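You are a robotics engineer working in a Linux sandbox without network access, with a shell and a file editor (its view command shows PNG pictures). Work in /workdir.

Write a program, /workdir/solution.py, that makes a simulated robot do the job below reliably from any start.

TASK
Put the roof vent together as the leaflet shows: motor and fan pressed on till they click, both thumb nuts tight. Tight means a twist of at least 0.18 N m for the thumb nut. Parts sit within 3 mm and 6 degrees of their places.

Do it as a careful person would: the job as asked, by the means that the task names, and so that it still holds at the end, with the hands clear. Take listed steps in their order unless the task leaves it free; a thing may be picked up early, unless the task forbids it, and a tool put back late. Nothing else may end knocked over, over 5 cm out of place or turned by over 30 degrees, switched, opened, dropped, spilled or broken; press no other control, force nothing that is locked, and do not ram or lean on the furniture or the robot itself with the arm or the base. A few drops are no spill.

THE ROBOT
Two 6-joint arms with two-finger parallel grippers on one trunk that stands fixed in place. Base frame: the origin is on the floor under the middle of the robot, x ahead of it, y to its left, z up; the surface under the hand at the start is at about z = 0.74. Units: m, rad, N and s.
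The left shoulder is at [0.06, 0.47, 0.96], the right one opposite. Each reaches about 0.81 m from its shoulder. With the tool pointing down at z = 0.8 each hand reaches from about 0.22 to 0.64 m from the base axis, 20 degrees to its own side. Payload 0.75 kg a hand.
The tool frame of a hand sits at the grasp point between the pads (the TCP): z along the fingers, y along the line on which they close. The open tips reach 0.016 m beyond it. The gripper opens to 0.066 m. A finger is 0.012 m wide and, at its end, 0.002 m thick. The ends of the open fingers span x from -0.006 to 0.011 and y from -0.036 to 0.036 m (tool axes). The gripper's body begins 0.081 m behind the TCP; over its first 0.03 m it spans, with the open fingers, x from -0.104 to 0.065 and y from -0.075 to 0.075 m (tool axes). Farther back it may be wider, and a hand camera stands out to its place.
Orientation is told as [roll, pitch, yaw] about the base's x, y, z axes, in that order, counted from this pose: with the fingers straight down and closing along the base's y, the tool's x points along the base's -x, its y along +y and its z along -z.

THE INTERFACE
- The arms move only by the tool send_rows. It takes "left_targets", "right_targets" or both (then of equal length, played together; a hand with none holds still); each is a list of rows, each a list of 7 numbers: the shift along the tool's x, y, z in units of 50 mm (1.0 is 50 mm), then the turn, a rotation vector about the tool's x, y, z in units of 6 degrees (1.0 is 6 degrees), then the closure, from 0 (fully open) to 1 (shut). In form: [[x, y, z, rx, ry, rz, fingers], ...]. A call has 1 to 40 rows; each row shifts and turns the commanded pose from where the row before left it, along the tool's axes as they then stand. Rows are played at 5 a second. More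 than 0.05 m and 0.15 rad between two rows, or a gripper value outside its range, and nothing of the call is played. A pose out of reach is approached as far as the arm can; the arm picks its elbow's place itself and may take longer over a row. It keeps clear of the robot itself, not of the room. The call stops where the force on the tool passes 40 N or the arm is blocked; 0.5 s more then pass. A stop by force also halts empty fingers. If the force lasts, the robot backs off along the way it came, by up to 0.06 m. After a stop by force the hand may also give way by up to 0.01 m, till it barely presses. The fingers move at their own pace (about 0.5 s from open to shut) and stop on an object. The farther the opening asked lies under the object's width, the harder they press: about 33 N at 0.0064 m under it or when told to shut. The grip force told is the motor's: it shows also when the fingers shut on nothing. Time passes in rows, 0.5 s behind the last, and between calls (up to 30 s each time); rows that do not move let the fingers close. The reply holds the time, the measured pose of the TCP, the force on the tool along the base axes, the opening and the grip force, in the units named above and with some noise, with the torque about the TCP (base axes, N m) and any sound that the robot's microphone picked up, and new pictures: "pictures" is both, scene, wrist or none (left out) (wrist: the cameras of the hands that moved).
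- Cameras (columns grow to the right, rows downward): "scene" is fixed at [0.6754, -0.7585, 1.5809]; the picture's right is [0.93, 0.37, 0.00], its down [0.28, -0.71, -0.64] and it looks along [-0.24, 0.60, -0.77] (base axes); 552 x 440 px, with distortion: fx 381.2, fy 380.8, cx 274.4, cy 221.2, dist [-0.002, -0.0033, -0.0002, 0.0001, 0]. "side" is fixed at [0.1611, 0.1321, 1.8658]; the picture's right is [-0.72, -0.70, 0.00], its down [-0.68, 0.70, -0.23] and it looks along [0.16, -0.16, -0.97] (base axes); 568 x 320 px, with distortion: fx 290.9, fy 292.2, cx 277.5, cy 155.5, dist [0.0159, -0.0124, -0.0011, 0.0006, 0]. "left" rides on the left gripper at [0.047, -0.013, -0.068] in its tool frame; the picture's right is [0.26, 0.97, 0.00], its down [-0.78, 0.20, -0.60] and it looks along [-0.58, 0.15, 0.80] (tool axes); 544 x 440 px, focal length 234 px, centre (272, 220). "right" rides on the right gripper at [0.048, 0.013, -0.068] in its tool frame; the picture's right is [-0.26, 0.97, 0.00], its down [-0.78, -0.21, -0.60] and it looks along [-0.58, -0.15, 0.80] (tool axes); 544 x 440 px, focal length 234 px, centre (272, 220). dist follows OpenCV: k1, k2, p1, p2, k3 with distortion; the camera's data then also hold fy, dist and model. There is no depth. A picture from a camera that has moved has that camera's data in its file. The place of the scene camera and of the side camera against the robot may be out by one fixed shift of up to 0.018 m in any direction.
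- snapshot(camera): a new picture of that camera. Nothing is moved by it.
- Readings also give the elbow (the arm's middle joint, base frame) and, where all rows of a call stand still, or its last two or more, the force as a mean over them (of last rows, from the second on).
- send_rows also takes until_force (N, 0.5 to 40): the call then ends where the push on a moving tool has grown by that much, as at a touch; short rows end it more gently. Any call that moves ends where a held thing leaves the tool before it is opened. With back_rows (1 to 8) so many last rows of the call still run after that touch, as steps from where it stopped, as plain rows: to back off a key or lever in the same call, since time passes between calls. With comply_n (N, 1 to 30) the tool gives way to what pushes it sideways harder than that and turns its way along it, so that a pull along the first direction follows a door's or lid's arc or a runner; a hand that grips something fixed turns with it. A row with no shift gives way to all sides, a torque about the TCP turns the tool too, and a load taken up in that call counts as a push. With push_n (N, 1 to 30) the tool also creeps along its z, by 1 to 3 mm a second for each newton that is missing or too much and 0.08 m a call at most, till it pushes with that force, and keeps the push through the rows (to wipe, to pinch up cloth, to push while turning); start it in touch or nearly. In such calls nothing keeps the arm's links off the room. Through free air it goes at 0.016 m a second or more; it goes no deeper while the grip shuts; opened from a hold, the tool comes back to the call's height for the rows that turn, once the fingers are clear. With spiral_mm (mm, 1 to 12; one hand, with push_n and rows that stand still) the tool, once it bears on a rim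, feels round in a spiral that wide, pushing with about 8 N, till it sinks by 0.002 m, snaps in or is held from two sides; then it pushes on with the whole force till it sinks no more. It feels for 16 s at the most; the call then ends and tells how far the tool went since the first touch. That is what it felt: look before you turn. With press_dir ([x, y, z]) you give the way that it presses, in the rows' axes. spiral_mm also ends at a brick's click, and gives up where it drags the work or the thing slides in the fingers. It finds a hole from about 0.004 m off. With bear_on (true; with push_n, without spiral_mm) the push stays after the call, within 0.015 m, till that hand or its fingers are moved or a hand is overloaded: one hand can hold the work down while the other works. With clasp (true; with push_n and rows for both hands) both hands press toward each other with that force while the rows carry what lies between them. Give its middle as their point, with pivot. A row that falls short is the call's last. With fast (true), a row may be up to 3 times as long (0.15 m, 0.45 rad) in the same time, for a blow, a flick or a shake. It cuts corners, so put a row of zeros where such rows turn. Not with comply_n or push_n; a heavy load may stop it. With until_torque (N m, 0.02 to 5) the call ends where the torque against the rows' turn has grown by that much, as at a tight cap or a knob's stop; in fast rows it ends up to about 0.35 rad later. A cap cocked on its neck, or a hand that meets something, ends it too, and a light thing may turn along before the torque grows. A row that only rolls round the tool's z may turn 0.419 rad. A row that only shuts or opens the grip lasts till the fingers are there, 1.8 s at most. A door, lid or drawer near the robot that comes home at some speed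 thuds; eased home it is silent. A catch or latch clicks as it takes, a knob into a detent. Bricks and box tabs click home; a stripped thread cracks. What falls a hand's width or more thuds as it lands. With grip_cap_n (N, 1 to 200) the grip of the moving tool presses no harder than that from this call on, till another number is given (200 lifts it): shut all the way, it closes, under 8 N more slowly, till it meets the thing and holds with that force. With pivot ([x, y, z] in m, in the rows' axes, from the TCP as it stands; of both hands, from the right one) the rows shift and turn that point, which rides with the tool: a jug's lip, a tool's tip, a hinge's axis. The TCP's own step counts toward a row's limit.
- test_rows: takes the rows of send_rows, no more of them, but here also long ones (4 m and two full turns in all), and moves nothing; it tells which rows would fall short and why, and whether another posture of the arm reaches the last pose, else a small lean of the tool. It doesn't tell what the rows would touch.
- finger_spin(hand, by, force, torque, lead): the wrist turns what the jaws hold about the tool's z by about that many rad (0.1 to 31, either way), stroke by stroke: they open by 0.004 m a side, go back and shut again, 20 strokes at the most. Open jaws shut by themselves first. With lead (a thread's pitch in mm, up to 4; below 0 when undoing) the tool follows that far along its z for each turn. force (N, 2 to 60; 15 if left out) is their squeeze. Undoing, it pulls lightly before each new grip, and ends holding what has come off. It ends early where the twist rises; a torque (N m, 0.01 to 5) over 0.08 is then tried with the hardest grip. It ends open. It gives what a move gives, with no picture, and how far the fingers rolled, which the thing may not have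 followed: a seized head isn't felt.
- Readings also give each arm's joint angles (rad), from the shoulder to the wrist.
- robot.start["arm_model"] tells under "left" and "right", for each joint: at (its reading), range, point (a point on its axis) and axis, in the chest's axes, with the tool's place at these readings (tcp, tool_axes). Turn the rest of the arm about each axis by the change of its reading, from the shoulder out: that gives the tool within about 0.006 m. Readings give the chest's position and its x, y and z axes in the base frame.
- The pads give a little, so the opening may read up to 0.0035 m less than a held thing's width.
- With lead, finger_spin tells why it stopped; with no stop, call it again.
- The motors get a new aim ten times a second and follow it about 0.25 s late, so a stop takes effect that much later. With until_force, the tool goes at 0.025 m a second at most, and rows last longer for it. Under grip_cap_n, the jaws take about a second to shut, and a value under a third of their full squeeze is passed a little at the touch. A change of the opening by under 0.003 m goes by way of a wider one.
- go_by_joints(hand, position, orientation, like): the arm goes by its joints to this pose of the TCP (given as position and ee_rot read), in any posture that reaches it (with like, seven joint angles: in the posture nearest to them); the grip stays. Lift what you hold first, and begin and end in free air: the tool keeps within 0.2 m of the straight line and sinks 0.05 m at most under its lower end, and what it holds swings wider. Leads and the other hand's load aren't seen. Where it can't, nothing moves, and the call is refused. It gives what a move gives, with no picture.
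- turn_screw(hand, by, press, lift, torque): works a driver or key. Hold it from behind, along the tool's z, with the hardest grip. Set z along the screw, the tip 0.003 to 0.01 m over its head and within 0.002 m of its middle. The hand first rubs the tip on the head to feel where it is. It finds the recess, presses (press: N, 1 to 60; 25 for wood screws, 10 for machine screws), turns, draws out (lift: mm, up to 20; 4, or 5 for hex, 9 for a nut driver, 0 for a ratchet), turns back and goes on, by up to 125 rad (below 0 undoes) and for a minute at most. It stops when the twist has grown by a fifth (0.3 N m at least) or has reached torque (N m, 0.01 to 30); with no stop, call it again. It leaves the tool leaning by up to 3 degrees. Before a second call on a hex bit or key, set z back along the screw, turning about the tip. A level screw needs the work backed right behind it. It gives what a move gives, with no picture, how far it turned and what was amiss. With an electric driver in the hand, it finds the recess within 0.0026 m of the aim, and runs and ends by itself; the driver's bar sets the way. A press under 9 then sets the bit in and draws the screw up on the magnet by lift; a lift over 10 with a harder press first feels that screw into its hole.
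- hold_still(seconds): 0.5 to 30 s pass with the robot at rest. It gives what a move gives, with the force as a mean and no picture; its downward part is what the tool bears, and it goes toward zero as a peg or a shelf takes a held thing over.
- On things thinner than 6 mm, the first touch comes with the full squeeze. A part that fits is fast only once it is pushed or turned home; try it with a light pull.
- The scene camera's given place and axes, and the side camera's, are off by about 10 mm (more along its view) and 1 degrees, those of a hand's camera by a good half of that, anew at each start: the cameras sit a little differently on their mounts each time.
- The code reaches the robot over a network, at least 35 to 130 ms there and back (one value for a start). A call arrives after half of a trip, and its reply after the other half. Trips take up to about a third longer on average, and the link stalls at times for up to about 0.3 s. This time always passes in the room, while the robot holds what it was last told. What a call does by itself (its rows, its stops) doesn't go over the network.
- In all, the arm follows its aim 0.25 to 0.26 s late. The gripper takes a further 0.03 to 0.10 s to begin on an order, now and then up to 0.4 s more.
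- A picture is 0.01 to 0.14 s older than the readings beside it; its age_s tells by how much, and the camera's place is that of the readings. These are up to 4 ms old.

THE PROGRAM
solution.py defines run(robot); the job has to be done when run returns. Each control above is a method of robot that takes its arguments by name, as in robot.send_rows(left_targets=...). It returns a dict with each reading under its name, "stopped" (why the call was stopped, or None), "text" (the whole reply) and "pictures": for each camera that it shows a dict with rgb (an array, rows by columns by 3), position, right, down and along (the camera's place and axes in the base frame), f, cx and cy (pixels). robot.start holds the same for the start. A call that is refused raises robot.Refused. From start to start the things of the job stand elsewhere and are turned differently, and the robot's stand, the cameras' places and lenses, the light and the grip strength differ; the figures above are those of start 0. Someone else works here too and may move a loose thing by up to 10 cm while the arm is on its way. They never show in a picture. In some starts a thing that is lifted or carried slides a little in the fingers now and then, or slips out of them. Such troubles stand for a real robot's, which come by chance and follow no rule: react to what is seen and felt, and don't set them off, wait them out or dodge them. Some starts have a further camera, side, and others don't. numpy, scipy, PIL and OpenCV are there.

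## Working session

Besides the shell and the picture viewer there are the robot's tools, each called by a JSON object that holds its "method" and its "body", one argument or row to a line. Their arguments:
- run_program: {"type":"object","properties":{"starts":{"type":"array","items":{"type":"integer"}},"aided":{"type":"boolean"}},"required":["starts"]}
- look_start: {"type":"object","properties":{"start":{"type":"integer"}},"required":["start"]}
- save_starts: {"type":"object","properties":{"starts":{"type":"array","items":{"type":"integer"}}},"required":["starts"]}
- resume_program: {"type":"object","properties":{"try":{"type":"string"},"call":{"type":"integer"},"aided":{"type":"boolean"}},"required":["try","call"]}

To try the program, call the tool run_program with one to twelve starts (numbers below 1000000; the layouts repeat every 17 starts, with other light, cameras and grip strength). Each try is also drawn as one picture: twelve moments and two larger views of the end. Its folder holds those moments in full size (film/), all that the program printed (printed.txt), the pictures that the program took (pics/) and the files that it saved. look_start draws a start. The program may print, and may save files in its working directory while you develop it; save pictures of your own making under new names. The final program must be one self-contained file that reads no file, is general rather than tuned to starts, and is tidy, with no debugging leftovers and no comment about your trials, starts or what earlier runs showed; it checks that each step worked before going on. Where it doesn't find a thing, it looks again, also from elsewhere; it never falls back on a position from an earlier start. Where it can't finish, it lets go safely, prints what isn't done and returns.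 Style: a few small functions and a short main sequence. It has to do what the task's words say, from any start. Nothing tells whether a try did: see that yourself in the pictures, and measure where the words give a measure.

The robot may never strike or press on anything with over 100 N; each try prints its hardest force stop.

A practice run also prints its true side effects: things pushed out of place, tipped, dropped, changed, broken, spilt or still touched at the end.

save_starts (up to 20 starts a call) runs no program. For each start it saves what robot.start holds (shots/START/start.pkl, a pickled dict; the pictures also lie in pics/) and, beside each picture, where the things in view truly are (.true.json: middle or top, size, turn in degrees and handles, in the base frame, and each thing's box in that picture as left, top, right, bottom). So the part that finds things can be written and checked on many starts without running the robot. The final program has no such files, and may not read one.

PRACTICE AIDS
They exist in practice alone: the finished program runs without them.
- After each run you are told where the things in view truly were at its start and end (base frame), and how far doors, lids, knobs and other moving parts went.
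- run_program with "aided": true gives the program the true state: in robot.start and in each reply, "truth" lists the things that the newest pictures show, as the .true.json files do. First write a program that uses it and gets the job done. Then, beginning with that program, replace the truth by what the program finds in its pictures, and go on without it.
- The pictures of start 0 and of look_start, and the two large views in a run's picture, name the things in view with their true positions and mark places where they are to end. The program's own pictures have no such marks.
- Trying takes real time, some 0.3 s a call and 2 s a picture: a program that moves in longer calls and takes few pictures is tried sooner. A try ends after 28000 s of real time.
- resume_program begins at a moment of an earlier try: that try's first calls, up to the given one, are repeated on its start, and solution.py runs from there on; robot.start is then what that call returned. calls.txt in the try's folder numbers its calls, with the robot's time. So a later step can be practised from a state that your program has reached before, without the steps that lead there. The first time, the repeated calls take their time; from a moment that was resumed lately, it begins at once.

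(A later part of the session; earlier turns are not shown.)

```bash
cd /workdir; cat src/a_model.py src/b_view.py
```

```text
"""Puts the roof vent together with two arms, guided by the hand cameras."""
import cv2
import numpy as np
from scipy.spatial.transform import Rotation

inv, norm = np.linalg.inv, np.linalg.norm
MM, DEG = 0.001, np.pi / 180
TABLE = 0.74
STUD = 0.082

# Each part is a stack of tubes: (offset, bore, radius, bottom, top) in mm, and the edges that show:
# t and b are the top and bottom rims, i and j those of the bore, s the sides.
TUBES = {
    'base': [(0, 59.7, 100, 0, 6.8, 't'), (0, 59.75, 63.9, 3.5, 35.1, 'tij'), (0, 0, 12, 3.5, 34.5, 't'),
             (-82, 0, 9.5, 7, 49.8, 'ts'), (82, 0, 9.5, 7, 49.8, 'ts'),
             (-82, 0, 3, 50, 109, 's'), (82, 0, 3, 50, 109, 's')],
    'dome': [(0, 0, 105.9, 0, 12, 'tb'), (0, 0, 45, 12, 28, ''), (0, 0, 13.65, 28, 49, 't'),
             (-82, 0, 3.6, 12, 14.9, 't'), (82, 0, 3.6, 12, 14.9, 't')],
    'screen': [(0, 12.3, 57.1, 0, 3.9, 'tb'), (0, 12.3, 16.7, 4, 18, 'tis')],
    'motor': [(0, 0, 17.7, 0, 7, 'tb'), (0, 0, 17.7, 7, 27.2, 'ts'), (0, 0, 16, 27.2, 29.9, 't'),
              (0, 0, 2.4, 30, 41, 's')],
    'fan': [(0, 0, 10.2, 12, 25.5, 'ts')],
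    'spacer': [(0, 4, 9.25, 0, 40, 'tibs')],
    'nut': [(0, 2.9, 13.3, 5, 15, 'tib')],
}
# Corners of one fan blade, and of one finger in the tool frame, counted from its pad (mm).
BLADE = np.array([[9.7, -3.9, 0.5], [50.3, -17.2, 1], [53.8, 0, 6.5], [50.3, 17.2, 11.5], [9.7, 3.9, 10]])
FINGER = np.array([[8, 1.9, 16.9], [13.5, 13.7, -10], [8, 0.1, 16.9], [-1.7, 0.1, 16.9], [-18.5, 4.6, -30],
                   [-29, 7.5, -60], [17, 5, -30], [17, 21, -26]])
KNUCKLE = np.array([[16, 5, -24], [16, 19, -24], [25, 7, -42], [26, 25, -42], [25, 8, -55], [21, 35, -58], [-29, 8, -60]])
# How a part looks from above: colour, at which height, between which radii, and where the table begins (mm).
LOOKS = {'base': ('white', 7, 68, 96, 106), 'dome': ('white', 12, 0, 100, 114), 'screen': ('dark', 3, 18, 53, 62),
         'motor': ('grey', 28, 0, 14, 40), 'fan': ('blue', 8, 0, 25, 60), 'spacer': ('dark', 20, 0, 7, 30),
         'nut': ('dark', 11, 0, 10, 20)}
# The turn after which a part that is not round looks the same again.
PERIOD = {'base': 180 * DEG, 'dome': 180 * DEG, 'fan': 72 * DEG}
KINDS = ('base', 'dome', 'screen', 'motor', 'fan', 'spacer', 'spacer', 'nut', 'nut')


class Trouble(Exception):
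    """A step did not work."""


# ---------------------------------------------------------------- poses

def pose(position=(0, 0, 0), turn=(0, 0, 0)):
    matrix = np.eye(4)
    matrix[:3, :3] = cv2.Rodrigues(np.array(turn, float))[0]
    matrix[:3, 3] = position
    return matrix


def placed(matrix, position):
    """The same orientation at another position."""
    return pose(position - matrix[:3, 3]) @ matrix


def turn_of(matrix):
    return Rotation.from_matrix(matrix[:3, :3]).as_rotvec()


def apply(matrix, points):
    return points @ matrix[:3, :3].T + matrix[:3, 3]


def adjoint(matrix):
    """Turns a small shift and turn of a frame into a twist about the origin."""
    axes = matrix[:3, :3]
    return np.block([[axes, np.cross(matrix[:3, 3], axes.T).T], [np.zeros((3, 3)), axes]])


def on_table(xy, yaw=0.0):
    return pose((*xy, TABLE), (0, 0, yaw))


def circle(radius, count):
    angle = np.linspace(0, 2 * np.pi, count, endpoint=False)
    return np.c_[radius * np.cos(angle), radius * np.sin(angle), np.zeros(count)]


def segment(start, end, count):
    """Points along a straight edge, each with the edge's direction."""
    share = np.linspace(0, 1, count + 2)[1:-1, None]
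    return np.c_[start + share * (end - start), np.tile((end - start) / norm(end - start), (count, 1))]


# ---------------------------------------------------------------- what the robot believes

class Belief:
    """The frames of the arms and parts, with one covariance of all their errors."""

    def __init__(self, size):
        self.frames = []
        self.cov = np.eye(6 * size)

    def nudge(self, step):
        for frame in self.frames:
            frame.nudge(step[frame.cols])


class Frame:
    """A pose that rides on a parent frame and has six uncertain numbers."""

    def __init__(self, belief, parent, local, spread):
        self.belief, self.cols = belief, np.arange(6) + 6 * len(belief.frames)
        belief.frames.append(self)
        self.reset(parent, local, spread)

    def reset(self, parent, local, spread):
        self.parent, self.local = parent, local
        self.belief.cov[self.cols] = self.belief.cov[:, self.cols] = 0
        self.loosen(spread)

    def loosen(self, spread):
        self.belief.cov[self.cols, self.cols] += np.square(spread)

    def pose(self):
        return self.parent.pose() @ self.local if self.parent else self.local

    def twists(self):
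        return adjoint(self.pose())

    def motion(self):
        """How the frame moves with each uncertain number of the belief."""
        motion = self.parent.motion() if self.parent else np.zeros((6, len(self.belief.cov)))
        motion[:, self.cols] = self.twists()
        return motion

    def nudge(self, step):
        self.local = self.local @ pose(step[:3], step[3:])

    def attach(self, parent, spread):
        """Hands the frame over to another parent without moving it."""
        where, change = self.pose(), np.eye(len(self.belief.cov))
        change[self.cols] = inv(adjoint(where)) @ (self.motion() - parent.motion())
        self.belief.cov = change @ self.belief.cov @ change.T
        self.parent, self.local = parent, inv(parent.pose()) @ where
        self.loosen(spread)


class Hand(Frame):
    """The tool frame of an arm; its uncertain numbers are the offsets of the six joints."""

    def __init__(self, belief, model, chest):
        turning = [0, 1, 3, 4, 5, 6]
        origin = np.array(model['point'][1])
        self.mounting = pose(chest + origin)
        self.axes = [np.array(model['axis'][j]) / norm(model['axis'][j]) for j in turning]
        self.points = np.array(model['point'])[turning] - origin
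        self.zero = np.array(model['at'])[turning]
        self.tool = pose(model['tcp'] - origin, turn_of(np.transpose(model['tool_axes'])))
        self.joints, self.offsets, self.opening = self.zero.copy(), np.zeros(6), 0.0
        shoulder = Frame(belief, None, self.mounting, [6 * MM] * 3 + [0.4 * DEG] * 3)
        super().__init__(belief, shoulder, self.tool, [2.5 * DEG] * 6)
        self.fingers = [Finger(self, side) for side in (-1, 1)]

    def chain(self, joints):
        """The tool's pose and the joints' twists in the shoulder's frame."""
        link, twists = np.eye(4), []
        for axis, point, angle in zip(self.axes, self.points, joints - self.zero):
            along = link[:3, :3] @ axis
            twists.append(np.r_[np.cross(apply(link, point), along), along])
            link = link @ pose(point, axis * angle) @ pose(-point)
        return link @ self.tool, np.transpose(twists)

    def solve(self, goal, joints):
        """The joint angles, near the given ones, that put the tool at a pose in the shoulder's frame."""
        for _ in range(40):
            tool, twists = self.chain(joints)
            miss = inv(tool) @ goal
            miss, moves = np.r_[miss[:3, 3], turn_of(miss)], adjoint(inv(tool)) @ twists
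            if norm(miss) < 1e-6:
                break
            step = np.linalg.solve(moves.T @ moves + 1e-6 * np.eye(6), moves.T @ miss)
            joints = joints + step / max(1, np.abs(step).max() / 0.3)
        return joints

    def twists(self):
        return adjoint(self.parent.pose()) @ self.chain(self.joints + self.offsets)[1]

    def nudge(self, step):
        self.offsets = self.offsets + step
        self.local = self.chain(self.joints + self.offsets)[0]


class Finger:
    """One finger of a hand, as its camera sees it."""

    def __init__(self, hand, side):
        self.hand, self.side, self.pose, self.motion = hand, side, hand.pose, hand.motion

    def plates(self):
        return [(piece * MM + [0, self.hand.opening / 2, 0]) * [1, self.side, 1] for piece in (FINGER, KNUCKLE)]

    def edges(self, eye):
        corners = self.plates()[0]
        return np.vstack([segment(corners[a], corners[b], count) for a, b, count in ((0, 1, 14), (2, 3, 6), (3, 4, 20))])


class Part(Frame):
    """One part of the vent; its frame is in the middle of its underside."""

    def __init__(self, belief, kind):
        super().__init__(belief, None, np.eye(4), [1] * 6)
        self.kind, self.known = kind, False
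        self.tubes = [(*np.multiply(tube[:5], MM), tube[5]) for tube in TUBES[kind]]
        self.radius = 55 * MM if kind == 'fan' else max(tube[2] for tube in self.tubes)
        self.height = max(tube[4] for tube in self.tubes)

    @property
    def xy(self):
        return self.pose()[:2, 3]

    @property
    def yaw(self):
        return np.arctan2(*self.pose()[1::-1, 0])

    def stand(self, xy, yaw=None):
        """Takes the part to stand upright on the table near this place."""
        self.reset(None, on_table(xy, self.yaw if yaw is None else yaw),
                   [20 * MM, 20 * MM, 0.1 * MM, 0.05 * DEG, 0.05 * DEG, 10 * DEG])
        self.known = True

    def plates(self):
        count = 5 if self.kind == 'fan' else 0
        return [apply(pose(turn=(0, 0, 72 * DEG * k)), BLADE * MM) for k in range(count)]

    def edges(self, eye):
        """Points on the edges that may show from the eye, each with the edge's direction."""
        edges = [segment(a, b, 6) for blade in self.plates() for a, b in zip(blade, blade[1:])]
        for x, bore, radius, bottom, top, shown in self.tubes:
            rims = {'t': (radius, top), 'b': (radius, bottom), 'i': (bore, top), 'j': (bore, bottom)}
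            for size, z in [rims[key] for key in shown if key in rims]:
                ring = circle(1, int(np.clip(size / MM * 2.5, 12, 120)))
                edges.append(np.c_[size * ring + [x, 0, z], np.cross([0, 0, 1], ring)])
            away = np.hypot(eye[0] - x, eye[1])
            for side in (-1, 1) if 's' in shown and away > radius else ():
                angle = np.arctan2(eye[1], eye[0] - x) + side * np.arccos(radius / away)
                foot = np.array([x + radius * np.cos(angle), radius * np.sin(angle), bottom])
                edges.append(segment(foot, foot + [0, 0, top - bottom], int((top - bottom) / (3.5 * MM))))
        return np.vstack(edges)

    def hides(self, where, points, eye):
        """Which points lie behind this part if it has that pose, seen from the eye."""
        own, skin = inv(where), 0.1 * MM
        points = apply(own, points)
        ray, hidden = apply(own, eye) - points, np.zeros(len(points), bool)
        for x, bore, radius, bottom, top, _ in self.tubes:
            ends = (np.array([[bottom + skin], [top - skin]]) - points[:, 2]) / (ray[:, 2] + 1e-12)
            first, last = np.clip(np.sort(ends, axis=0), 0, 1)
            start, way = points[:, :2] - [x, 0], ray[:, :2]
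            nearest = np.clip(-(start * way).sum(1) / ((way * way).sum(1) + 1e-12), first, last)
            at_first, at_last, at_nearest = (norm(start + way * t[:, None], axis=1) for t in (first, last, nearest))
            hidden |= (last > first) & (at_nearest < radius - skin) & (np.maximum(at_first, at_last) > bore + skin)
        return hidden


# ---------------------------------------------------------------- seeing

class View:
    """One picture of a hand camera, and the fitting of the belief to it."""

    def __init__(self, shot, camera, parts):
        self.camera, self.fingers, self.parts = camera, camera.parent.fingers, parts
        self.focus, self.centre = shot['f'], np.array([shot['cx'], shot['cy']]) - 0.5
        rgb = cv2.GaussianBlur(np.asarray(shot['rgb'], np.float32), (0, 0), 0.7) + 1
        self.size = np.array(rgb.shape[1::-1])
        greenness = rgb[..., 1] / np.sqrt(rgb[..., 0] * rgb[..., 2])
        green = (greenness > 1.18) & (rgb[..., 1] > rgb[..., 2]) & (rgb[..., 1] > 40)
        self.rgb = rgb * 90 / (np.median(rgb[green][:, 1]) if green.mean() > 0.01 else 90)
        self.table = np.median(self.rgb[green], axis=0) if green.mean() > 0.01 else np.array([66, 90, 66])
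        across, down = (cv2.Sobel(self.rgb, -1, *order) / 8 for order in ((1, 0), (0, 1)))
        slopes = np.array([np.minimum(norm(across * np.cos(a) + down * np.sin(a), axis=2), 12) / 12
                           for a in np.arange(8) * np.pi / 8], np.float32)
        self.slopes = np.array([cv2.GaussianBlur(cv2.dilate(slope, np.ones((3, 3))), (0, 0), 1.2)
                                for slope in slopes - 0.7 * np.roll(slopes, 4, axis=0)])

    def project(self, points):
        points = apply(inv(self.camera.pose()), points)
        return points[:, :2] / np.maximum(points[:, 2:], 0.005) * self.focus + self.centre

    def cover(self, frames):
        """The pixels that fingers or fan blades cover."""
        mask = np.zeros(self.size[::-1], np.uint8)
        for frame in frames:
            for plate in frame.plates():
                corners = self.project(apply(frame.pose(), plate))
                cv2.fillConvexPoly(mask, cv2.convexHull(np.int32(np.round(corners))), 1)
        return cv2.dilate(mask, np.ones((7, 7))) > 0

    def outline(self, thing, where):
        """The edge points that are in sight if the thing has that pose, their pixels and the edges' normals."""
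        eye = self.camera.pose()[:3, 3]
        edges = thing.edges(apply(inv(where), eye))
        points = apply(where, edges[:, :3])
        pixels = self.project(points)
        along = self.project(points + edges[:, 3:] @ where[:3, :3].T * 1e-4) - pixels
        normals = np.c_[-along[:, 1], along[:, 0]] / (norm(along, axis=1)[:, None] + 1e-12)
        seen = ((pixels > 4) & (pixels < self.size - 5)).all(axis=1)
        if thing in self.parts:
            others = [part for part in self.parts if part.known and part is not thing]
            seen[seen] = ~self.cover(self.fingers + others)[tuple(np.int32(pixels[seen, ::-1] + 0.5).T)]
            for part in [thing] + others:
                seen[seen] = ~part.hides(where if part is thing else part.pose(), points[seen], eye)
        return points[seen], pixels[seen], normals[seen]

    def match(self, thing, where, reach):
        """The score and pose of the thing where, up to reach pixels from that pose, it suits the picture best."""
        points, pixels, normals = self.outline(thing, where)
        if not len(points):
            return 0, where
        slopes = np.pad(self.slopes, ((0, 0), (reach, reach), (reach, reach)))
        bins = np.int32(np.round(np.arctan2(normals[:, 1], normals[:, 0]) * 8 / np.pi)) % 8
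        scores = np.zeros((2 * reach + 1, 2 * reach + 1))
        for (u, v), k in zip(np.int32(pixels + 0.5), bins):
            scores += slopes[k, v:v + 2 * reach + 1, u:u + 2 * reach + 1]
        shift = np.array(np.unravel_index(scores.argmax(), scores.shape)[::-1]) - reach
        rates = [(self.project(points + axis * MM) - pixels).mean(axis=0) for axis in where[:3, :2].T]
        slide = np.linalg.lstsq(np.transpose(rates), shift, rcond=0.01)[0] * MM
        return scores.max() / (len(points) + 8), where @ pose((*slide, 0))

    def search(self, part, where, reach, turn=np.pi):
        """Like match, but a part that is not round is also tried turned by up to that angle."""
        where = self.match(part, where, reach)[1]
        turn = min(turn, PERIOD.get(part.kind, 0) / 2)
        tries = [self.match(part, where @ pose(turn=(0, 0, angle)), 14 if turn > 20 * DEG else 4)
                 for angle in np.linspace(-turn, turn, 1 + 2 * int(turn / (3 * DEG)))]
        return self.match(part, max(tries, key=lambda found: found[0])[1], 3)

    def seek(self, pixels, normals, width):
        """How far the nearest strong edge lies from each pixel along its normal, and whether there is one."""
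        steps = np.arange(-width - 1, width + 1.01, 0.5)
        grid = np.float32(pixels[:, None] + steps[:, None] * normals[:, None])
        profile = cv2.remap(self.rgb, grid, None, cv2.INTER_LINEAR, borderMode=cv2.BORDER_REPLICATE)
        slope = norm(profile[:, 2:] - profile[:, :-2], axis=2)
        before, middle, after, steps = slope[:, :-2], slope[:, 1:-1], slope[:, 2:], steps[2:-2]
        merit = np.sqrt(middle) * (middle >= before) * (middle > after) * np.exp(-(steps / width) ** 2)
        best = np.arange(len(pixels)), merit.argmax(axis=1)
        bend = np.minimum(before[best] - 2 * middle[best] + after[best], -1e-6)
        return steps[best[1]] + 0.25 * (before[best] - after[best]) / bend, (merit[best] > 0) & (middle[best] > 5)

    def pull(self, thing, width, seen=None):
        """What the picture's edges, or else the pose it was seen in, ask of the belief about the thing."""
        points, pixels, normals = self.outline(thing, thing.pose() if seen is None else seen)
        if not len(points):
            return 0, 0
        if seen is None:
            gaps, found = self.seek(pixels, normals, width)
            weights = found / (1 + (gaps / max(width / 5, 0.35)) ** 2) / max(width / 2, 1) ** 2
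        else:
            goals, points = pixels, apply(thing.pose() @ inv(seen), points)
            pixels = self.project(points)
            gaps, weights = ((goals - pixels) * normals).sum(1), np.full(len(points), 1 / width ** 2)
        camera = self.camera.pose()
        depth = apply(inv(camera), points)[:, 2:]
        lever = np.c_[normals * self.focus, -((pixels - self.centre) * normals).sum(1)] / depth @ camera[:3, :3].T
        rows = np.c_[lever, np.cross(points, lever)] @ (thing.motion() - self.camera.motion())
        return rows.T @ (rows * weights[:, None]), rows.T @ (weights * gaps)

    def fit(self, sightings):
        """Corrects the belief until the things, from the poses they were seen in, lie on the picture's edges."""
        belief, camera = self.camera.belief, self.camera.pose()
        prior, total = inv(belief.cov), np.zeros(len(belief.cov))
        for k, width in enumerate((8, 8, 5, 4, 3, 2, 2, 1.5, 1.5)):
            moved = self.camera.pose() @ inv(camera)
            pulls = [self.pull(thing, width, moved @ seen if k < 2 else None) for thing, seen in sightings.items()]
            information = prior + sum(pull[0] for pull in pulls)
            step = np.linalg.solve(information, sum(pull[1] for pull in pulls) - prior @ total)
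            belief.nudge(step)
            total += step
        cov = inv(information)
        belief.cov = (cov + cov.T) / 2

    def colours(self):
        red, green, blue = np.moveaxis(self.rgb / self.table, 2, 0)
        bluish = blue > 1.9 * red
        grey = ~bluish & ((green < 0.87 * np.sqrt(red * blue)) | (green < 0.4))
        return {'table': ~grey & ~bluish, 'blue': bluish, 'grey': grey & (green > 0.5),
                'white': grey & (green > 1.15), 'dark': grey & (green < 1.2)}

    def spots(self, kind):
        """Places on the table whose colours would suit a part of this kind, the best first."""
        colour, z, inner, outer, beyond = LOOKS[kind]
        x, y = np.meshgrid(np.arange(0.1, 0.9, 2 * MM), np.arange(-0.8, 0.8, 2 * MM))
        pixels = self.project(np.c_[x.ravel(), y.ravel(), np.full(x.size, TABLE + z * MM)])
        pixels, free, colours = np.float32(pixels).reshape(*x.shape, 2), ~self.cover(self.fingers), self.colours()
        radii = np.hypot(*np.mgrid[-beyond - 10:beyond + 11:2, -beyond - 10:beyond + 11:2])
        shares = []
        for name, low, high in ((colour, inner, outer), ('table', beyond, beyond + 10)):
            ring = np.float32((radii >= low) & (radii <= high))
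            plane = cv2.remap(np.float32(free * (colours[name] - 0.25)), pixels, None, cv2.INTER_LINEAR)
            shares.append(cv2.filter2D(plane, -1, ring / ring.sum(), borderType=cv2.BORDER_CONSTANT) / 0.75)
        score = cv2.GaussianBlur(np.maximum(shares[0], 0) * np.maximum(shares[1], 0), (0, 0), 1.5)
        peaks = (score > 0.2) & (score == cv2.dilate(score, np.ones((21, 21))))
        return np.c_[x[peaks], y[peaks], score[peaks]][np.argsort(-score[peaks])]
```

```bash
cd /workdir; cat src/c_arm.py src/z_dev.py dev/xlib.py
```

```text
# ---------------------------------------------------------------- moving

DOWN = np.diag([-1.0, 1, -1, 1])
REACH = 0.582
WRIST = np.array([0, 0, -0.2])
STIFFNESS = 240
GAIN, ROWS = 0.65, 1
# For each joint: the least step for which it is led through its slack, and half of that slack.
SLACK = np.array([[0.025, np.inf, np.inf, np.inf, np.inf, 0.15], [0.2, 0, 0, 0, 0, 0.3]]) * DEG


class Arm:
    """One arm with its hand and camera. Goals are true poses; the aim is what the robot was told."""

    def __init__(self, robot, side, belief):
        self.robot, self.side, self.sign = robot, side, 1 if side == 'left' else -1
        self.hand = Hand(belief, robot.start['arm_model'][side], np.array(robot.start['chest position']))
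        self.shoulder = self.hand.mounting[:3, 3]
        self.note(robot.start)
        shot = robot.start['pictures'][side]
        camera = pose(shot['position'], turn_of(np.transpose([shot['right'], shot['down'], shot['along']])))
        self.camera = Frame(belief, self.hand, inv(self.reading) @ camera, [5 * MM] * 3 + [0.6 * DEG] * 3)
        self.aim, self.lag, self.closure, self.doubt = self.reading, np.array([0, 0, 8 * MM, 0, 0, 0]), 0.0, 1.0
        self.rest = self.tool(np.array([0.27, 0.48 * self.sign, 1.0]))

    def note(self, reply):
        """Takes over the readings of a reply."""
        hand, side = self.hand, self.side
        turn = Rotation.from_euler('xyz', reply[side + '_ee_rot']).as_rotvec()
        self.reply, self.reading = reply, pose(reply[side + '_position'], turn) @ DOWN
        hand.joints = hand.solve(inv(hand.mounting) @ self.reading, np.delete(reply[side + '_joint angles'], 2))
        hand.opening = reply[side + '_grip_width']
        hand.nudge(np.zeros(6))

    def snapshot(self):
        self.play([self.aim], pictures='wrist')
        return self.reply['pictures'][self.side]

    def heading(self, point):
        return np.arctan2(point[1] - self.shoulder[1], point[0] - self.shoulder[0])

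    def tool(self, point, twist=0.0, lean=0.0):
        """The tool at a point, leaning away from the shoulder and twisted about its own axis."""
        return pose(point, (0, 0, self.heading(point))) @ pose(turn=(0, -lean, 0)) @ pose(turn=(0, 0, twist)) @ DOWN

    def stretch(self, goal):
        """The share of the arm's reach that a pose takes."""
        return norm(apply(goal, WRIST) - self.hand.parent.pose()[:3, 3]) / REACH

    def within_reach(self, goal):
        """The pose, drawn level toward the shoulder as far as the arm's length demands."""
        arm = apply(goal, WRIST) - self.hand.parent.pose()[:3, 3]
        excess = 1 - np.sqrt((1.025 * REACH) ** 2 - arm[2] ** 2) / norm(arm[:2])
        return pose(-max(excess, 0) * arm * [1, 1, 0]) @ goal

    def lean_for(self, *points):
        """The least lean with which the tool reaches all these points."""
        offsets = np.array(points) - self.hand.parent.pose()[:3, 3]
        for lean in np.arange(0, 50, 2) * DEG:
            away, above = norm(offsets[:, :2], axis=1) - 0.2 * np.sin(lean), offsets[:, 2] + 0.2 * np.cos(lean)
            if np.hypot(away, above).max() <= REACH:
                return lean
        return np.inf

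    def joints_for(self, goal):
        """The joint readings at which the tool truly has that pose."""
        hand = self.hand
        start = hand.joints.copy()
        start[5] += turn_of(inv(hand.pose()) @ goal)[2] * np.sign(hand.axes[5] @ hand.tool[:3, 2])
        joints = hand.solve(inv(hand.parent.pose()) @ goal, start) - hand.offsets
        return (joints + np.pi) % (2 * np.pi) - np.pi

    def play(self, aims, **options):
        """Sends the rows that lead through these aims."""
        rows = []
        for aim in aims:
            step, self.aim = inv(self.aim) @ aim, aim
            rows.append([*map(float, step[:3, 3] / 0.05), *map(float, turn_of(step) / (6 * DEG)), self.closure])
        for first in range(0, len(rows), 40):
            self.note(self.robot.send_rows(**{self.side + '_targets': rows[first:first + 40]}, **options))
            if self.reply['stopped'] or 'out of reach' in self.reply['text']:
                self.aim = self.reading
                return False
        return True

    def path(self, goal, speed):
        """Aims along a straight line to the goal, with the tool turning as the joints would turn it."""
        hand = self.hand
        goal = self.within_reach(placed(pose(turn=self.lag[3:]) @ goal, goal[:3, 3] + self.lag[:3]))
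        first, last = hand.solve(inv(hand.mounting) @ self.aim, hand.joints), self.joints_for(goal)
        begin, end = self.aim, hand.mounting @ hand.chain(last)[0]
        turn = max(norm(turn_of(inv(begin) @ end)), np.abs(last - first)[[3, 5]].sum() / 1.5)
        count = int(max(norm(end[:3, 3] - begin[:3, 3]) * 5 / speed, turn / 0.09)) + 1
        return [placed(hand.chain(first + share * (last - first))[0], begin[:3, 3] + share * (end - begin)[:3, 3])
                for share in np.arange(1, count + 1) / count]

    def move(self, goal, speed=0.2, **options):
        return self.play(self.path(goal, speed), **options)

    def settle(self, goal, within=1 * MM, tries=8, point=np.zeros(3)):
        """Moves to the goal and corrects the aim until the soft joints have got that point of the tool there."""
        for _ in range(tries):
            self.move(goal, 0.1)
            here = self.hand.pose()
            miss, turn = apply(goal, point) - apply(here, point), turn_of(goal @ inv(here))
            note('  settle', (miss / MM).round(1), (turn / DEG).round(1), (self.lag * 1e3).round())  # DEV
            if norm(miss * [1, 1, 0.6]) < within and norm(turn) < 1.2 * DEG:
                return
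            self.lag += np.clip(np.r_[0.9 * miss, 0.4 * turn], -0.01, 0.01)

    def steer(self, goal, point, drop):
        """One short step down and toward the goal, with the joints led through their slack."""
        hand, here = self.hand, self.hand.pose()
        turn = turn_of(goal @ inv(here))
        turn[:2] *= 0.5 * (norm(turn[:2]) > 0.8 * DEG)
        miss = apply(goal, point) - apply(here, point)
        wanted = placed(pose(turn=turn) @ here, apply(here, point) + [*(GAIN * miss[:2]), -drop]) @ pose(-point)
        step = wrapped(self.joints_for(wanted) - hand.joints)
        lead = wrapped(hand.solve(inv(hand.mounting) @ self.aim, hand.joints) - hand.joints)
        lead = np.where((abs(step) > SLACK[0]) & (lead * np.sign(step) < SLACK[1]), SLACK[1] * np.sign(step), lead)
        self.play([hand.mounting @ hand.chain(hand.joints + step + lead)[0]] * ROWS)

    def press(self, force):
        """Pushes straight down and lets up: the joints are told to go as much farther as they give under that force."""
        hand, start = self.hand, self.aim
        tool, twists = hand.chain(hand.joints)
        give = twists.T @ np.r_[0, 0, -force, np.cross(tool[:3, 3], [0, 0, -force])] / STIFFNESS
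        joints = hand.solve(inv(hand.mounting) @ start, hand.joints)
        aims = [hand.mounting @ hand.chain(joints + share * give)[0] for share in np.linspace(0, 1, 9)]
        if self.play(aims + aims[-1:] * 2):
            note('  pressed', force, self.reply[self.side + '_force'], self.reply[self.side + '_ft_torque'], (self.reading[:3, 3] / MM).round(1), (self.reading[:2, 2] / DEG).round(1))  # DEV
            self.play(aims[::-2])

    def jump(self, goal):
        """Goes by the joints, which also makes the aim known exactly."""
        self.aim = goal
        turn = Rotation.from_matrix((goal @ DOWN)[:3, :3]).as_euler('xyz')
        self.note(self.robot.go_by_joints(hand=self.side, position=goal[:3, 3].tolist(), orientation=turn.tolist()))

    def grip(self, opening):
        self.closure = float(np.clip(1 - opening / 0.066, 0, 1))
        self.play([self.aim] * 2)


# ---- development harness (not part of the final program)
import pickle, time, re
np.set_printoptions(suppress=True, linewidth=170)
LOG = []
NOTES = open('notes.txt', 'w')
def note(*a): print('#%d' % (len(LOG) - 1), *a, file=NOTES, flush=True)
class Logged:
    def __init__(s, robot): s._r = robot; s.start = robot.start; s.Refused = robot.Refused; s.keep('start', {}, robot.start); s.truth = robot.start.get('truth')
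    def keep(s, name, kw, r):
        r = dict(r); r['pictures'] = {k: dict(p, rgb=cv2.imencode('.png', np.asarray(p['rgb']))[1]) for k, p in r.get('pictures', {}).items()}
        LOG.append((name, kw, r))
    def __getattr__(s, name):
        def call(**kw):
            r = getattr(s._r, name)(**kw); s.keep(name, kw, r)
            if r.get('truth'): s.truth = r['truth']
            ex = [l for l in r['text'].split('\n') if l and not re.match(r'(left|right)[_ ](pos|ee|force|mean|ft|grip|finger|elbow|joint)|stops so far|chest|time|pic|truth|taken', l)]
            if ex: note(name, ' | '.join(ex)[:600])
            return r
        return call
def shot(view, things, tag):
    k = len(LOG) - 1; p = list(LOG[k][2]['pictures'].values())[0]; im = cv2.imdecode(p['rgb'], 1)[..., ::-1] if p['rgb'].ndim < 3 else p['rgb'][..., ::-1]
    im = cv2.resize(np.uint8(255 * (im / 255.) ** .7), None, fx=2, fy=2, interpolation=cv2.INTER_CUBIC)
    for t in things:
        for u, v in (view.outline(t, t.pose())[1] + .5) * 2 - .5: cv2.circle(im, (int(u * 16), int(v * 16)), 14, (0, 0, 255), -1, cv2.LINE_AA, 4)
    cv2.imwrite('o%03d_%s_%s.jpg' % (k, tag, things[0].kind), im)
def true_of(robot, name): return [(t['centre'], t['yaw'], t['tilt'], t['foot_top_z']) for t in robot.truth or [] if t['name'].endswith(name)]
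def run(robot):
    import traceback
    try: main(Logged(robot))
    except Exception: note(traceback.format_exc()); print(traceback.format_exc()[-300:])
    finally: pickle.dump(LOG, open('log.pkl', 'wb'))

def save(job, name):
    fr = job.belief.frames; idx = lambda f: None if f is None else fr.index(f)
    st = dict(call=len(LOG) - 1, cov=job.belief.cov.copy(), frames=[dict({k: v for k, v in vars(f).items() if k not in ('belief', 'fingers', 'parent')}, parent=idx(f.parent)) for f in fr],
              arms=[{k: v for k, v in vars(a).items() if k in ('aim', 'lag', 'closure', 'doubt')} for a in job.arms], start=job.start0)
    pickle.dump(st, open('state_%s.pkl' % name, 'wb')); note('SAVED', name); print('saved', name, 'at call', st['call'])
def load(robot, path):
    st = pickle.load(open(path, 'rb')); now = robot.start; robot.start = st['start']; job = new_job(robot); fr = job.belief.frames
    job.belief.cov = st['cov']
    for f, d in zip(fr, st['frames']):
        for k, v in d.items():
            if k not in ('tubes', 'radius', 'height'): setattr(f, k, v)
        f.parent = None if d['parent'] is None else fr[d['parent']]
    for a, d in zip(job.arms, st['arms']): vars(a).update(d); a.note(now)
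    return job
def new_job(robot):
    job = Job(robot); job.start0 = robot.start; return job
def prepare(robot):
    job = new_job(robot)
    for arm in job.arms: arm.jump(arm.rest)
    for arm in job.arms: job.calibrate(arm)
    job.survey(); save(job, 'survey')
    job.walk_base(); save(job, 'base')
    return job

def hover(job, arm, part, target, z, twist=0, yaw=None, hs=(.035, .015, .007)):
    def goal(h):
        t = target(); return up(z + h) @ on_table(t[:2, 3], yaw() if callable(yaw) else yaw) @ inv(part.local)
    t = target(); G = arm.tool(t[:3, 3], twist) @ part.local; yaw = np.arctan2(G[1, 0], G[0, 0]) if yaw is None else yaw
    job.travel(arm, goal(hs[0])); job.check(arm, part, job.base)
    arm.settle(goal(hs[1]), 2 * MM, point=part.local[:3, 3]); job.check(arm, part, job.base)
    arm.settle(goal(hs[2]), 1 * MM, point=part.local[:3, 3]); job.check(arm, part, job.base)
    return goal
def where(job, arm, part, target):
    return ((part.pose()[:3, 3] - target()[:3, 3]) / MM).round(1), (part.pose()[:2, 2] / DEG).round(1), arm.reply[arm.side + '_force'], arm.hand.opening, 't', arm.reply['time_s']
def seat(job, part, x, z):
    part.reset(job.base, pose((x, 0, z), (0, 0, part.yaw - job.base.yaw)), [.3 * MM] * 3 + [.3 * DEG] * 2 + [3 * DEG])
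def descend(job, arm, part, goal, depth, looks=(), others=()):
    """goal(): tool pose at which the part just meets its seat's mouth"""
    point = part.local[:3, 3]; looks = list(looks); last = 1
    for k in range(50):
        miss = apply(goal(), part.local[:3, 3]) - part.pose()[:3, 3]; f = arm.reply[arm.side + '_force']
        note('   down', (miss / MM).round(1), (turn_of(goal() @ inv(arm.hand.pose())) / DEG).round(1), f)
        if looks and -miss[2] < looks[0]: looks.pop(0); job.check(arm, part, *others)
        if miss[2] > depth or f[2] > 5.5: break
        arm.steer(goal(), part.local[:3, 3], .003)
    return miss[2]
```

```bash
cd /workdir; cat src/d_job.py
```

```text
# ---------------------------------------------------------------- the job

SITE = np.array([0.34, 0.0])
# Places on an arm's side of the table that its camera looks at, each with the tool's lean in degrees.
SWEEP = ((0.33, 0.13, 0), (0.5, 0.16, 10), (0.65, 0.15, 25), (0.62, 0.45, 20), (0.36, 0.43, -10))
# Where a part is gripped: height of the tool point above its underside, and its width there.
GRIPS = {'base': (0.054, 0.019), 'dome': (0.050, 0.0273), 'screen': (0.0235, 0.0334), 'motor': (0.028, 0.0354),
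         'fan': (0.031, 0.0204), 'spacer': (0.037, 0.0185), 'nut': (0.0215, 0.0266)}
# The hand as boxes in the tool frame: x from and to, half width, z from and to (mm). The first two open with it.
BOXES = np.array([[-8, 13, 10, -5, 17], [-25, 28, 30, -81, -5], [25, 72, 40, -111, -52], [-104, 65, 75, -200, -81]])


def up(height):
    return pose((0, 0, height))


def gap_to_line(xy, start, end):
    way = end - start
    return norm(xy - start - way * np.clip((xy - start) @ way / (way @ way + 1e-12), 0, 1))


def wrapped(angle, period=2 * np.pi):
    return (angle + period / 2) % period - period / 2


class Job:
    def __init__(self, robot):
        self.robot, self.belief = robot, Belief(6 + len(KINDS))
        self.arms = [Arm(robot, side, self.belief) for side in ('left', 'right')]
        self.parts = [Part(self.belief, kind) for kind in KINDS]
        self.base = self.parts[0]

    # ---- looking

    def view(self, arm):
        arm.hand.loosen([0.02 * DEG + arm.doubt * 0.5 * DEG] * 6)
        arm.camera.loosen(arm.doubt * np.array([MM] * 3 + [0.2 * DEG] * 3))
        return View(arm.snapshot(), arm.camera, self.parts)

    def travel(self, arm, goal):
        """Goes to the goal high enough for the hand and its load to pass over all parts on the way."""
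        here = arm.hand.pose()
        other = self.arms[arm is self.arms[0]]
        if goal is not arm.rest and norm(other.hand.pose()[:3, 3] - other.rest[:3, 3]) > 0.05:
            self.travel(other, other.rest)
        load = [part for part in self.parts if part.parent is arm.hand]
        width = max([0.1] + [part.radius + 0.02 for part in load])
        below = max([0.02] + [here[2, 3] - part.pose()[2, 3] for part in load])
        tops = [part.pose()[2, 3] + part.height for part in self.parts if part.known and part not in load
                and gap_to_line(part.xy, here[:2, 3], goal[:2, 3]) < part.radius + width]
        floor = max(tops + [TABLE]) + below + 0.025
        if norm(goal[:2, 3] - here[:2, 3]) > 0.012 or norm(turn_of(inv(here) @ goal)) > 10 * DEG:
            for end in (here, goal):
                if end[2, 3] < floor - 5 * MM:
                    arm.move(up(floor - end[2, 3]) @ end)
        arm.move(goal)

    def look(self, arm, xy, distance, twist=0.0, lean=0.0):
        """A view with that place on the table in the middle of the picture's free half."""
        spot = np.array([*xy, TABLE])
        sight = apply(arm.camera.local, distance * np.array([0, -0.39, 0.92]))
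        for lean in lean + np.arange(0, 60, 5) * DEG:
            goal = arm.tool(spot, twist, lean) @ pose(-sight)
            if arm.stretch(goal) < 0.98:
                break
        self.travel(arm, goal)
        return self.view(arm)

    def sight(self, view, part, reach, turn=9 * DEG):
        """The pose in which the view shows the part near its believed pose, or None."""
        score, seen = view.search(part, part.pose(), reach, turn)
        note('  sight', part.kind, round(score, 2), ((inv(part.pose()) @ seen)[:2, 3] / MM).round(1))  # DEV
        return seen if score > 0.45 else None

    def candidates(self, view, part):
        """Where the view may show this part standing on the table: (merit, pose)."""
        spots = [spot for spot in view.spots(part.kind)[:5] if spot[2] > 0.35]
        found = [(view.search(part, on_table(spot[:2]), 10), spot[2]) for spot in spots]
        return [(score + 0.2 * colour, seen) for (score, seen), colour in found if score > 0.62]

    def calibrate(self, arm):
        """Learns where the arm and its camera truly are from the fingers and from views of the base."""
        base = self.base
        for xy in [base.xy] * base.known + [(0.5, 0.05), (0.45, 0.2), (0.45, -0.1), (0.35, 0.05), (0.6, 0.05)]:
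            view = self.look(arm, xy, 0.38, lean=15 * DEG)
            view.fit({finger: view.match(finger, finger.pose(), 45)[1] for finger in arm.hand.fingers})
            found = self.candidates(view, base)
            if found:
                break
        else:
            raise Trouble('the base is not to be seen')
        seen = max(found, key=lambda candidate: candidate[0])[1]
        if not base.known:
            base.stand(seen[:2, 3], turn_of(seen)[2])
        for distance, twist, lean in ((0.33, 0, 10), (0.27, 45, 10), (0.27, -40, 20), (0.24, 10, 0), (0.3, 80, 30)):
            view = self.look(arm, seen[:2, 3], distance, twist * DEG * arm.sign, lean * DEG)
            score, seen = view.search(base, placed(base.pose(), seen[:3, 3]), 40, 15 * DEG)
            note('  calibrate', round(score, 2), ((inv(base.pose()) @ seen)[:2, 3] / MM).round(1))  # DEV
            if score > 0.6:
                view.fit({base: seen, **{f: view.match(f, f.pose(), 3)[1] for f in arm.hand.fingers}})
                arm.doubt *= 0.3
            seen = base.pose()

    def survey(self, near=None):
        """Looks for the parts whose place is not known: round a place, if one is given, then all over the table."""
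        missing, found = [part for part in self.parts if not part.known], []
        looks = [(arm, (x, y * arm.sign), 0, lean) for arm in self.arms[::-1] for x, y, lean in SWEEP]
        if near is not None:
            arm = self.arms[int(near[1] < 0)]
            looks = [(arm, near, twist, 10) for twist in (0, 50, -50)] + looks
        for count, (arm, xy, twist, lean) in enumerate(looks, 1):
            view = self.look(arm, xy, 0.33 if near is xy else 0.36, twist * DEG, lean * DEG)
            for part in {part.kind: part for part in missing if not part.known}.values():
                found += [(*candidate, part.kind) for candidate in self.candidates(view, part)]
            needed = 0 if count == len(looks) else 0.82 if near is not None else np.inf
            for merit, seen, kind in sorted(found, key=lambda candidate: -candidate[0]):
                part = next((part for part in missing if part.kind == kind and not part.known), None)
                if part and merit > needed and self.room(seen[:2, 3], part) > -12 * MM:
                    part.stand(seen[:2, 3], turn_of(seen)[2])
                    note('  found', kind, round(merit, 2), part.xy.round(3), round(part.yaw / DEG))  # DEV
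            if all(part.known for part in missing):
                return
        raise Trouble('not to be seen: ' + ', '.join(part.kind for part in missing if not part.known))

    def find(self, part):
        part.known = False
        self.survey(part.xy)

    def room(self, xy, part):
        """The gap that the part would have to its neighbours at that place."""
        return min(norm(other.xy - xy) - other.radius - part.radius
                   for other in self.parts if other.known and other is not part)

    # ---- handling

    def clearance(self, goal, opening, but):
        """The gap between the hand at that pose and the other parts."""
        rims = [apply(part.pose(), circle(radius, 24) + [x, 0, top]) for part in self.parts
                if part.known and part is not but for x, _, radius, _, top, _ in part.tubes]
        x, y, z = apply(inv(goal), np.vstack(rims)).T
        boxes = BOXES * MM + np.outer([1, 1, 0, 0], [0, 0, opening / 2, 0, 0])
        return min(norm(np.maximum([np.maximum(x0 - x, x - x1), abs(y) - half, np.maximum(z0 - z, z - z1)], 0),
                        axis=0).min() for x0, x1, half, z0, z1 in boxes)

    def grip_point(self, part, side=0):
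        """Where the part is gripped; the base has a pillar on each side for it."""
        return apply(part.pose(), np.array([side * STUD, 0, GRIPS[part.kind][0]]))

    def pick(self, arm, part, lean=0.0, side=0):
        opening = GRIPS[part.kind][1] + 0.022
        point = self.grip_point(part, side)
        twists = np.array([0] if lean else range(-90, 91, 15)) * DEG
        twist = max(twists, key=lambda t: min(self.clearance(arm.tool(point, t, lean), opening, part), 0.015) - abs(t) * MM)
        arm.closure = 1 - opening / 0.066
        for height in (0.08, 0.025, 0):
            goal = arm.tool(self.grip_point(part, side), twist, lean) @ pose((-2 * MM * (part.kind != 'nut'), 0, -height))
            if height > 0.05:
                self.travel(arm, goal)
                part.stand(part.xy)
            arm.settle(goal, 1 * MM + height / 10)
            view = self.view(arm)
            seen = self.sight(view, part, 25 if height > 0.05 else 8)
            if seen is None:
                raise Trouble('not seen')
            view.fit({part: seen})
            shot(view, [part], 'pick')  # DEV
        arm.grip(0)
        note('  width', arm.hand.opening)  # DEV
        part.attach(arm.hand, [1 * MM] * 3 + [2 * DEG] * 3)
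        self.check(arm, part)

    def check(self, arm, part, *others):
        """Looks how the part lies in the hand, and where the others stand."""
        view = self.view(arm)
        part.loosen([0.5 * MM] * 3 + [1 * DEG] * 2 + [3 * DEG])
        for other in others:
            other.loosen([0.5 * MM, 0.5 * MM, 0, 0, 0, 0.3 * DEG])
        sightings = {thing: self.sight(view, thing, 10) for thing in (part, *others)}
        sightings = {thing: seen for thing, seen in sightings.items() if seen is not None}
        if sightings:
            view.fit(sightings)
        shot(view, [part, *others], 'held')  # DEV
        note('  held', (part.local[:3, 3] / MM).round(1), (part.local[:2, 2] / DEG).round(1), 'z', round((part.pose()[2, 3] - TABLE) / MM, 1))  # DEV

    def release(self, arm, part):
        arm.grip(GRIPS[part.kind][1] + 0.022)
        part.stand(part.xy)
        arm.move(arm.hand.pose() @ up(-0.06))

    def in_the_way(self, part, xy):
        return gap_to_line(xy, self.base.xy, SITE) < part.radius + self.base.radius + 0.03

    def relay(self, part, taker):
        """Moves the part to a free place, out of the base's way, where the taker can grip it from straight above."""
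        height, plans = GRIPS[part.kind][0], []
        for x in np.arange(0.29, 0.56, 0.02):
            for y in np.arange(0, 0.45, 0.02) * taker.sign:
                xy, point = np.array([x, y]), np.array([x, y, TABLE + height + 0.03])
                if taker.lean_for(point) or self.in_the_way(part, xy) or x - part.radius < 0.24:
                    continue
                for arm in self.arms:
                    lean = arm.lean_for(point, self.grip_point(part) + [0, 0, 0.03])
                    cost = lean + 0.5 * norm(xy - part.xy) - 20 * min(self.room(xy, part), 0.045)
                    plans.append((cost + 0.5 * norm(point - taker.shoulder), xy, arm, lean))
        _, xy, arm, lean = min(plans, key=lambda plan: plan[0])
        note('relay', part.kind, part.xy.round(3), xy, arm.side, round(lean / DEG))  # DEV
        self.pick(arm, part, lean)
        goal = on_table(xy, part.yaw + arm.heading(xy) - arm.heading(part.xy))
        self.travel(arm, up(0.03) @ goal @ inv(part.local))
        self.check(arm, part)
        arm.settle(up(0.008) @ goal @ inv(part.local), 4 * MM)
        arm.move(up(-0.006) @ goal @ inv(part.local), 0.03)
        self.release(arm, part)

    def taker(self, part):
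        """The arm that is to fit the part: spacers and nuts go one to each side."""
        twins = [other for other in self.parts if other.kind == part.kind and other is not part]
        return self.arms[int(part.xy[1] < (twins[0].xy[1] if twins else 0))]

    def side(self, arm):
        """Which of the base's two pillars is on this arm's side."""
        return 1 if np.sin(self.base.yaw) * arm.sign > 0 else -1

    def base_is_handy(self):
        """Whether each arm reaches the middle of the base and its own stud from straight above."""
        points = [(arm, apply(self.base.pose(), np.array([side * STUD, 0, 0.16])))
                  for arm in self.arms for side in (0, self.side(arm))]
        return not any(arm.lean_for(point) for arm, point in points)

    def walk_base(self):
        """Slides the base, by one pillar and the other in turn, to where both arms reach it."""
        base = self.base
        for _ in range(12):
            for part in self.parts[1:]:
                if self.in_the_way(part, part.xy):
                    self.relay(part, self.taker(part))
            if self.base_is_handy():
                return
            ways = {self.side(arm): SITE + [0, STUD * arm.sign] - self.grip_point(base, self.side(arm))[:2]
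                    for arm in self.arms}
            side = max(ways, key=lambda side: norm(ways[side]))
            way = np.r_[ways[side] * min(1, 0.12 / norm(ways[side])), 0]
            start = self.grip_point(base, side)
            leans = {arm: arm.lean_for(start + [0, 0, 0.03], start + way) for arm in self.arms}
            arm = min(leans, key=lambda arm: leans[arm] + 0.01 * norm(start - arm.shoulder))
            note('walk', arm.side, side, base.xy.round(3), round(base.yaw / DEG), way.round(3), round(leans[arm] / DEG))  # DEV
            self.pick(arm, base, leans[arm], side)
            arm.move(placed(pose(turn=(0, 0, arm.heading(start + way) - arm.heading(start))) @ arm.hand.pose(),
                            arm.hand.pose()[:3, 3] + way), 0.06)
            arm.play([arm.aim] * 5)
            self.release(arm, base)
            self.find(base)
        raise Trouble('the base would not come within reach')

    def fetch(self, arm, part):
        """Takes the part up with the tool straight down, after bringing it nearer if need be."""
        if arm.lean_for(self.grip_point(part) + [0, 0, 0.02]):
            self.relay(part, arm)
        self.pick(arm, part)
```

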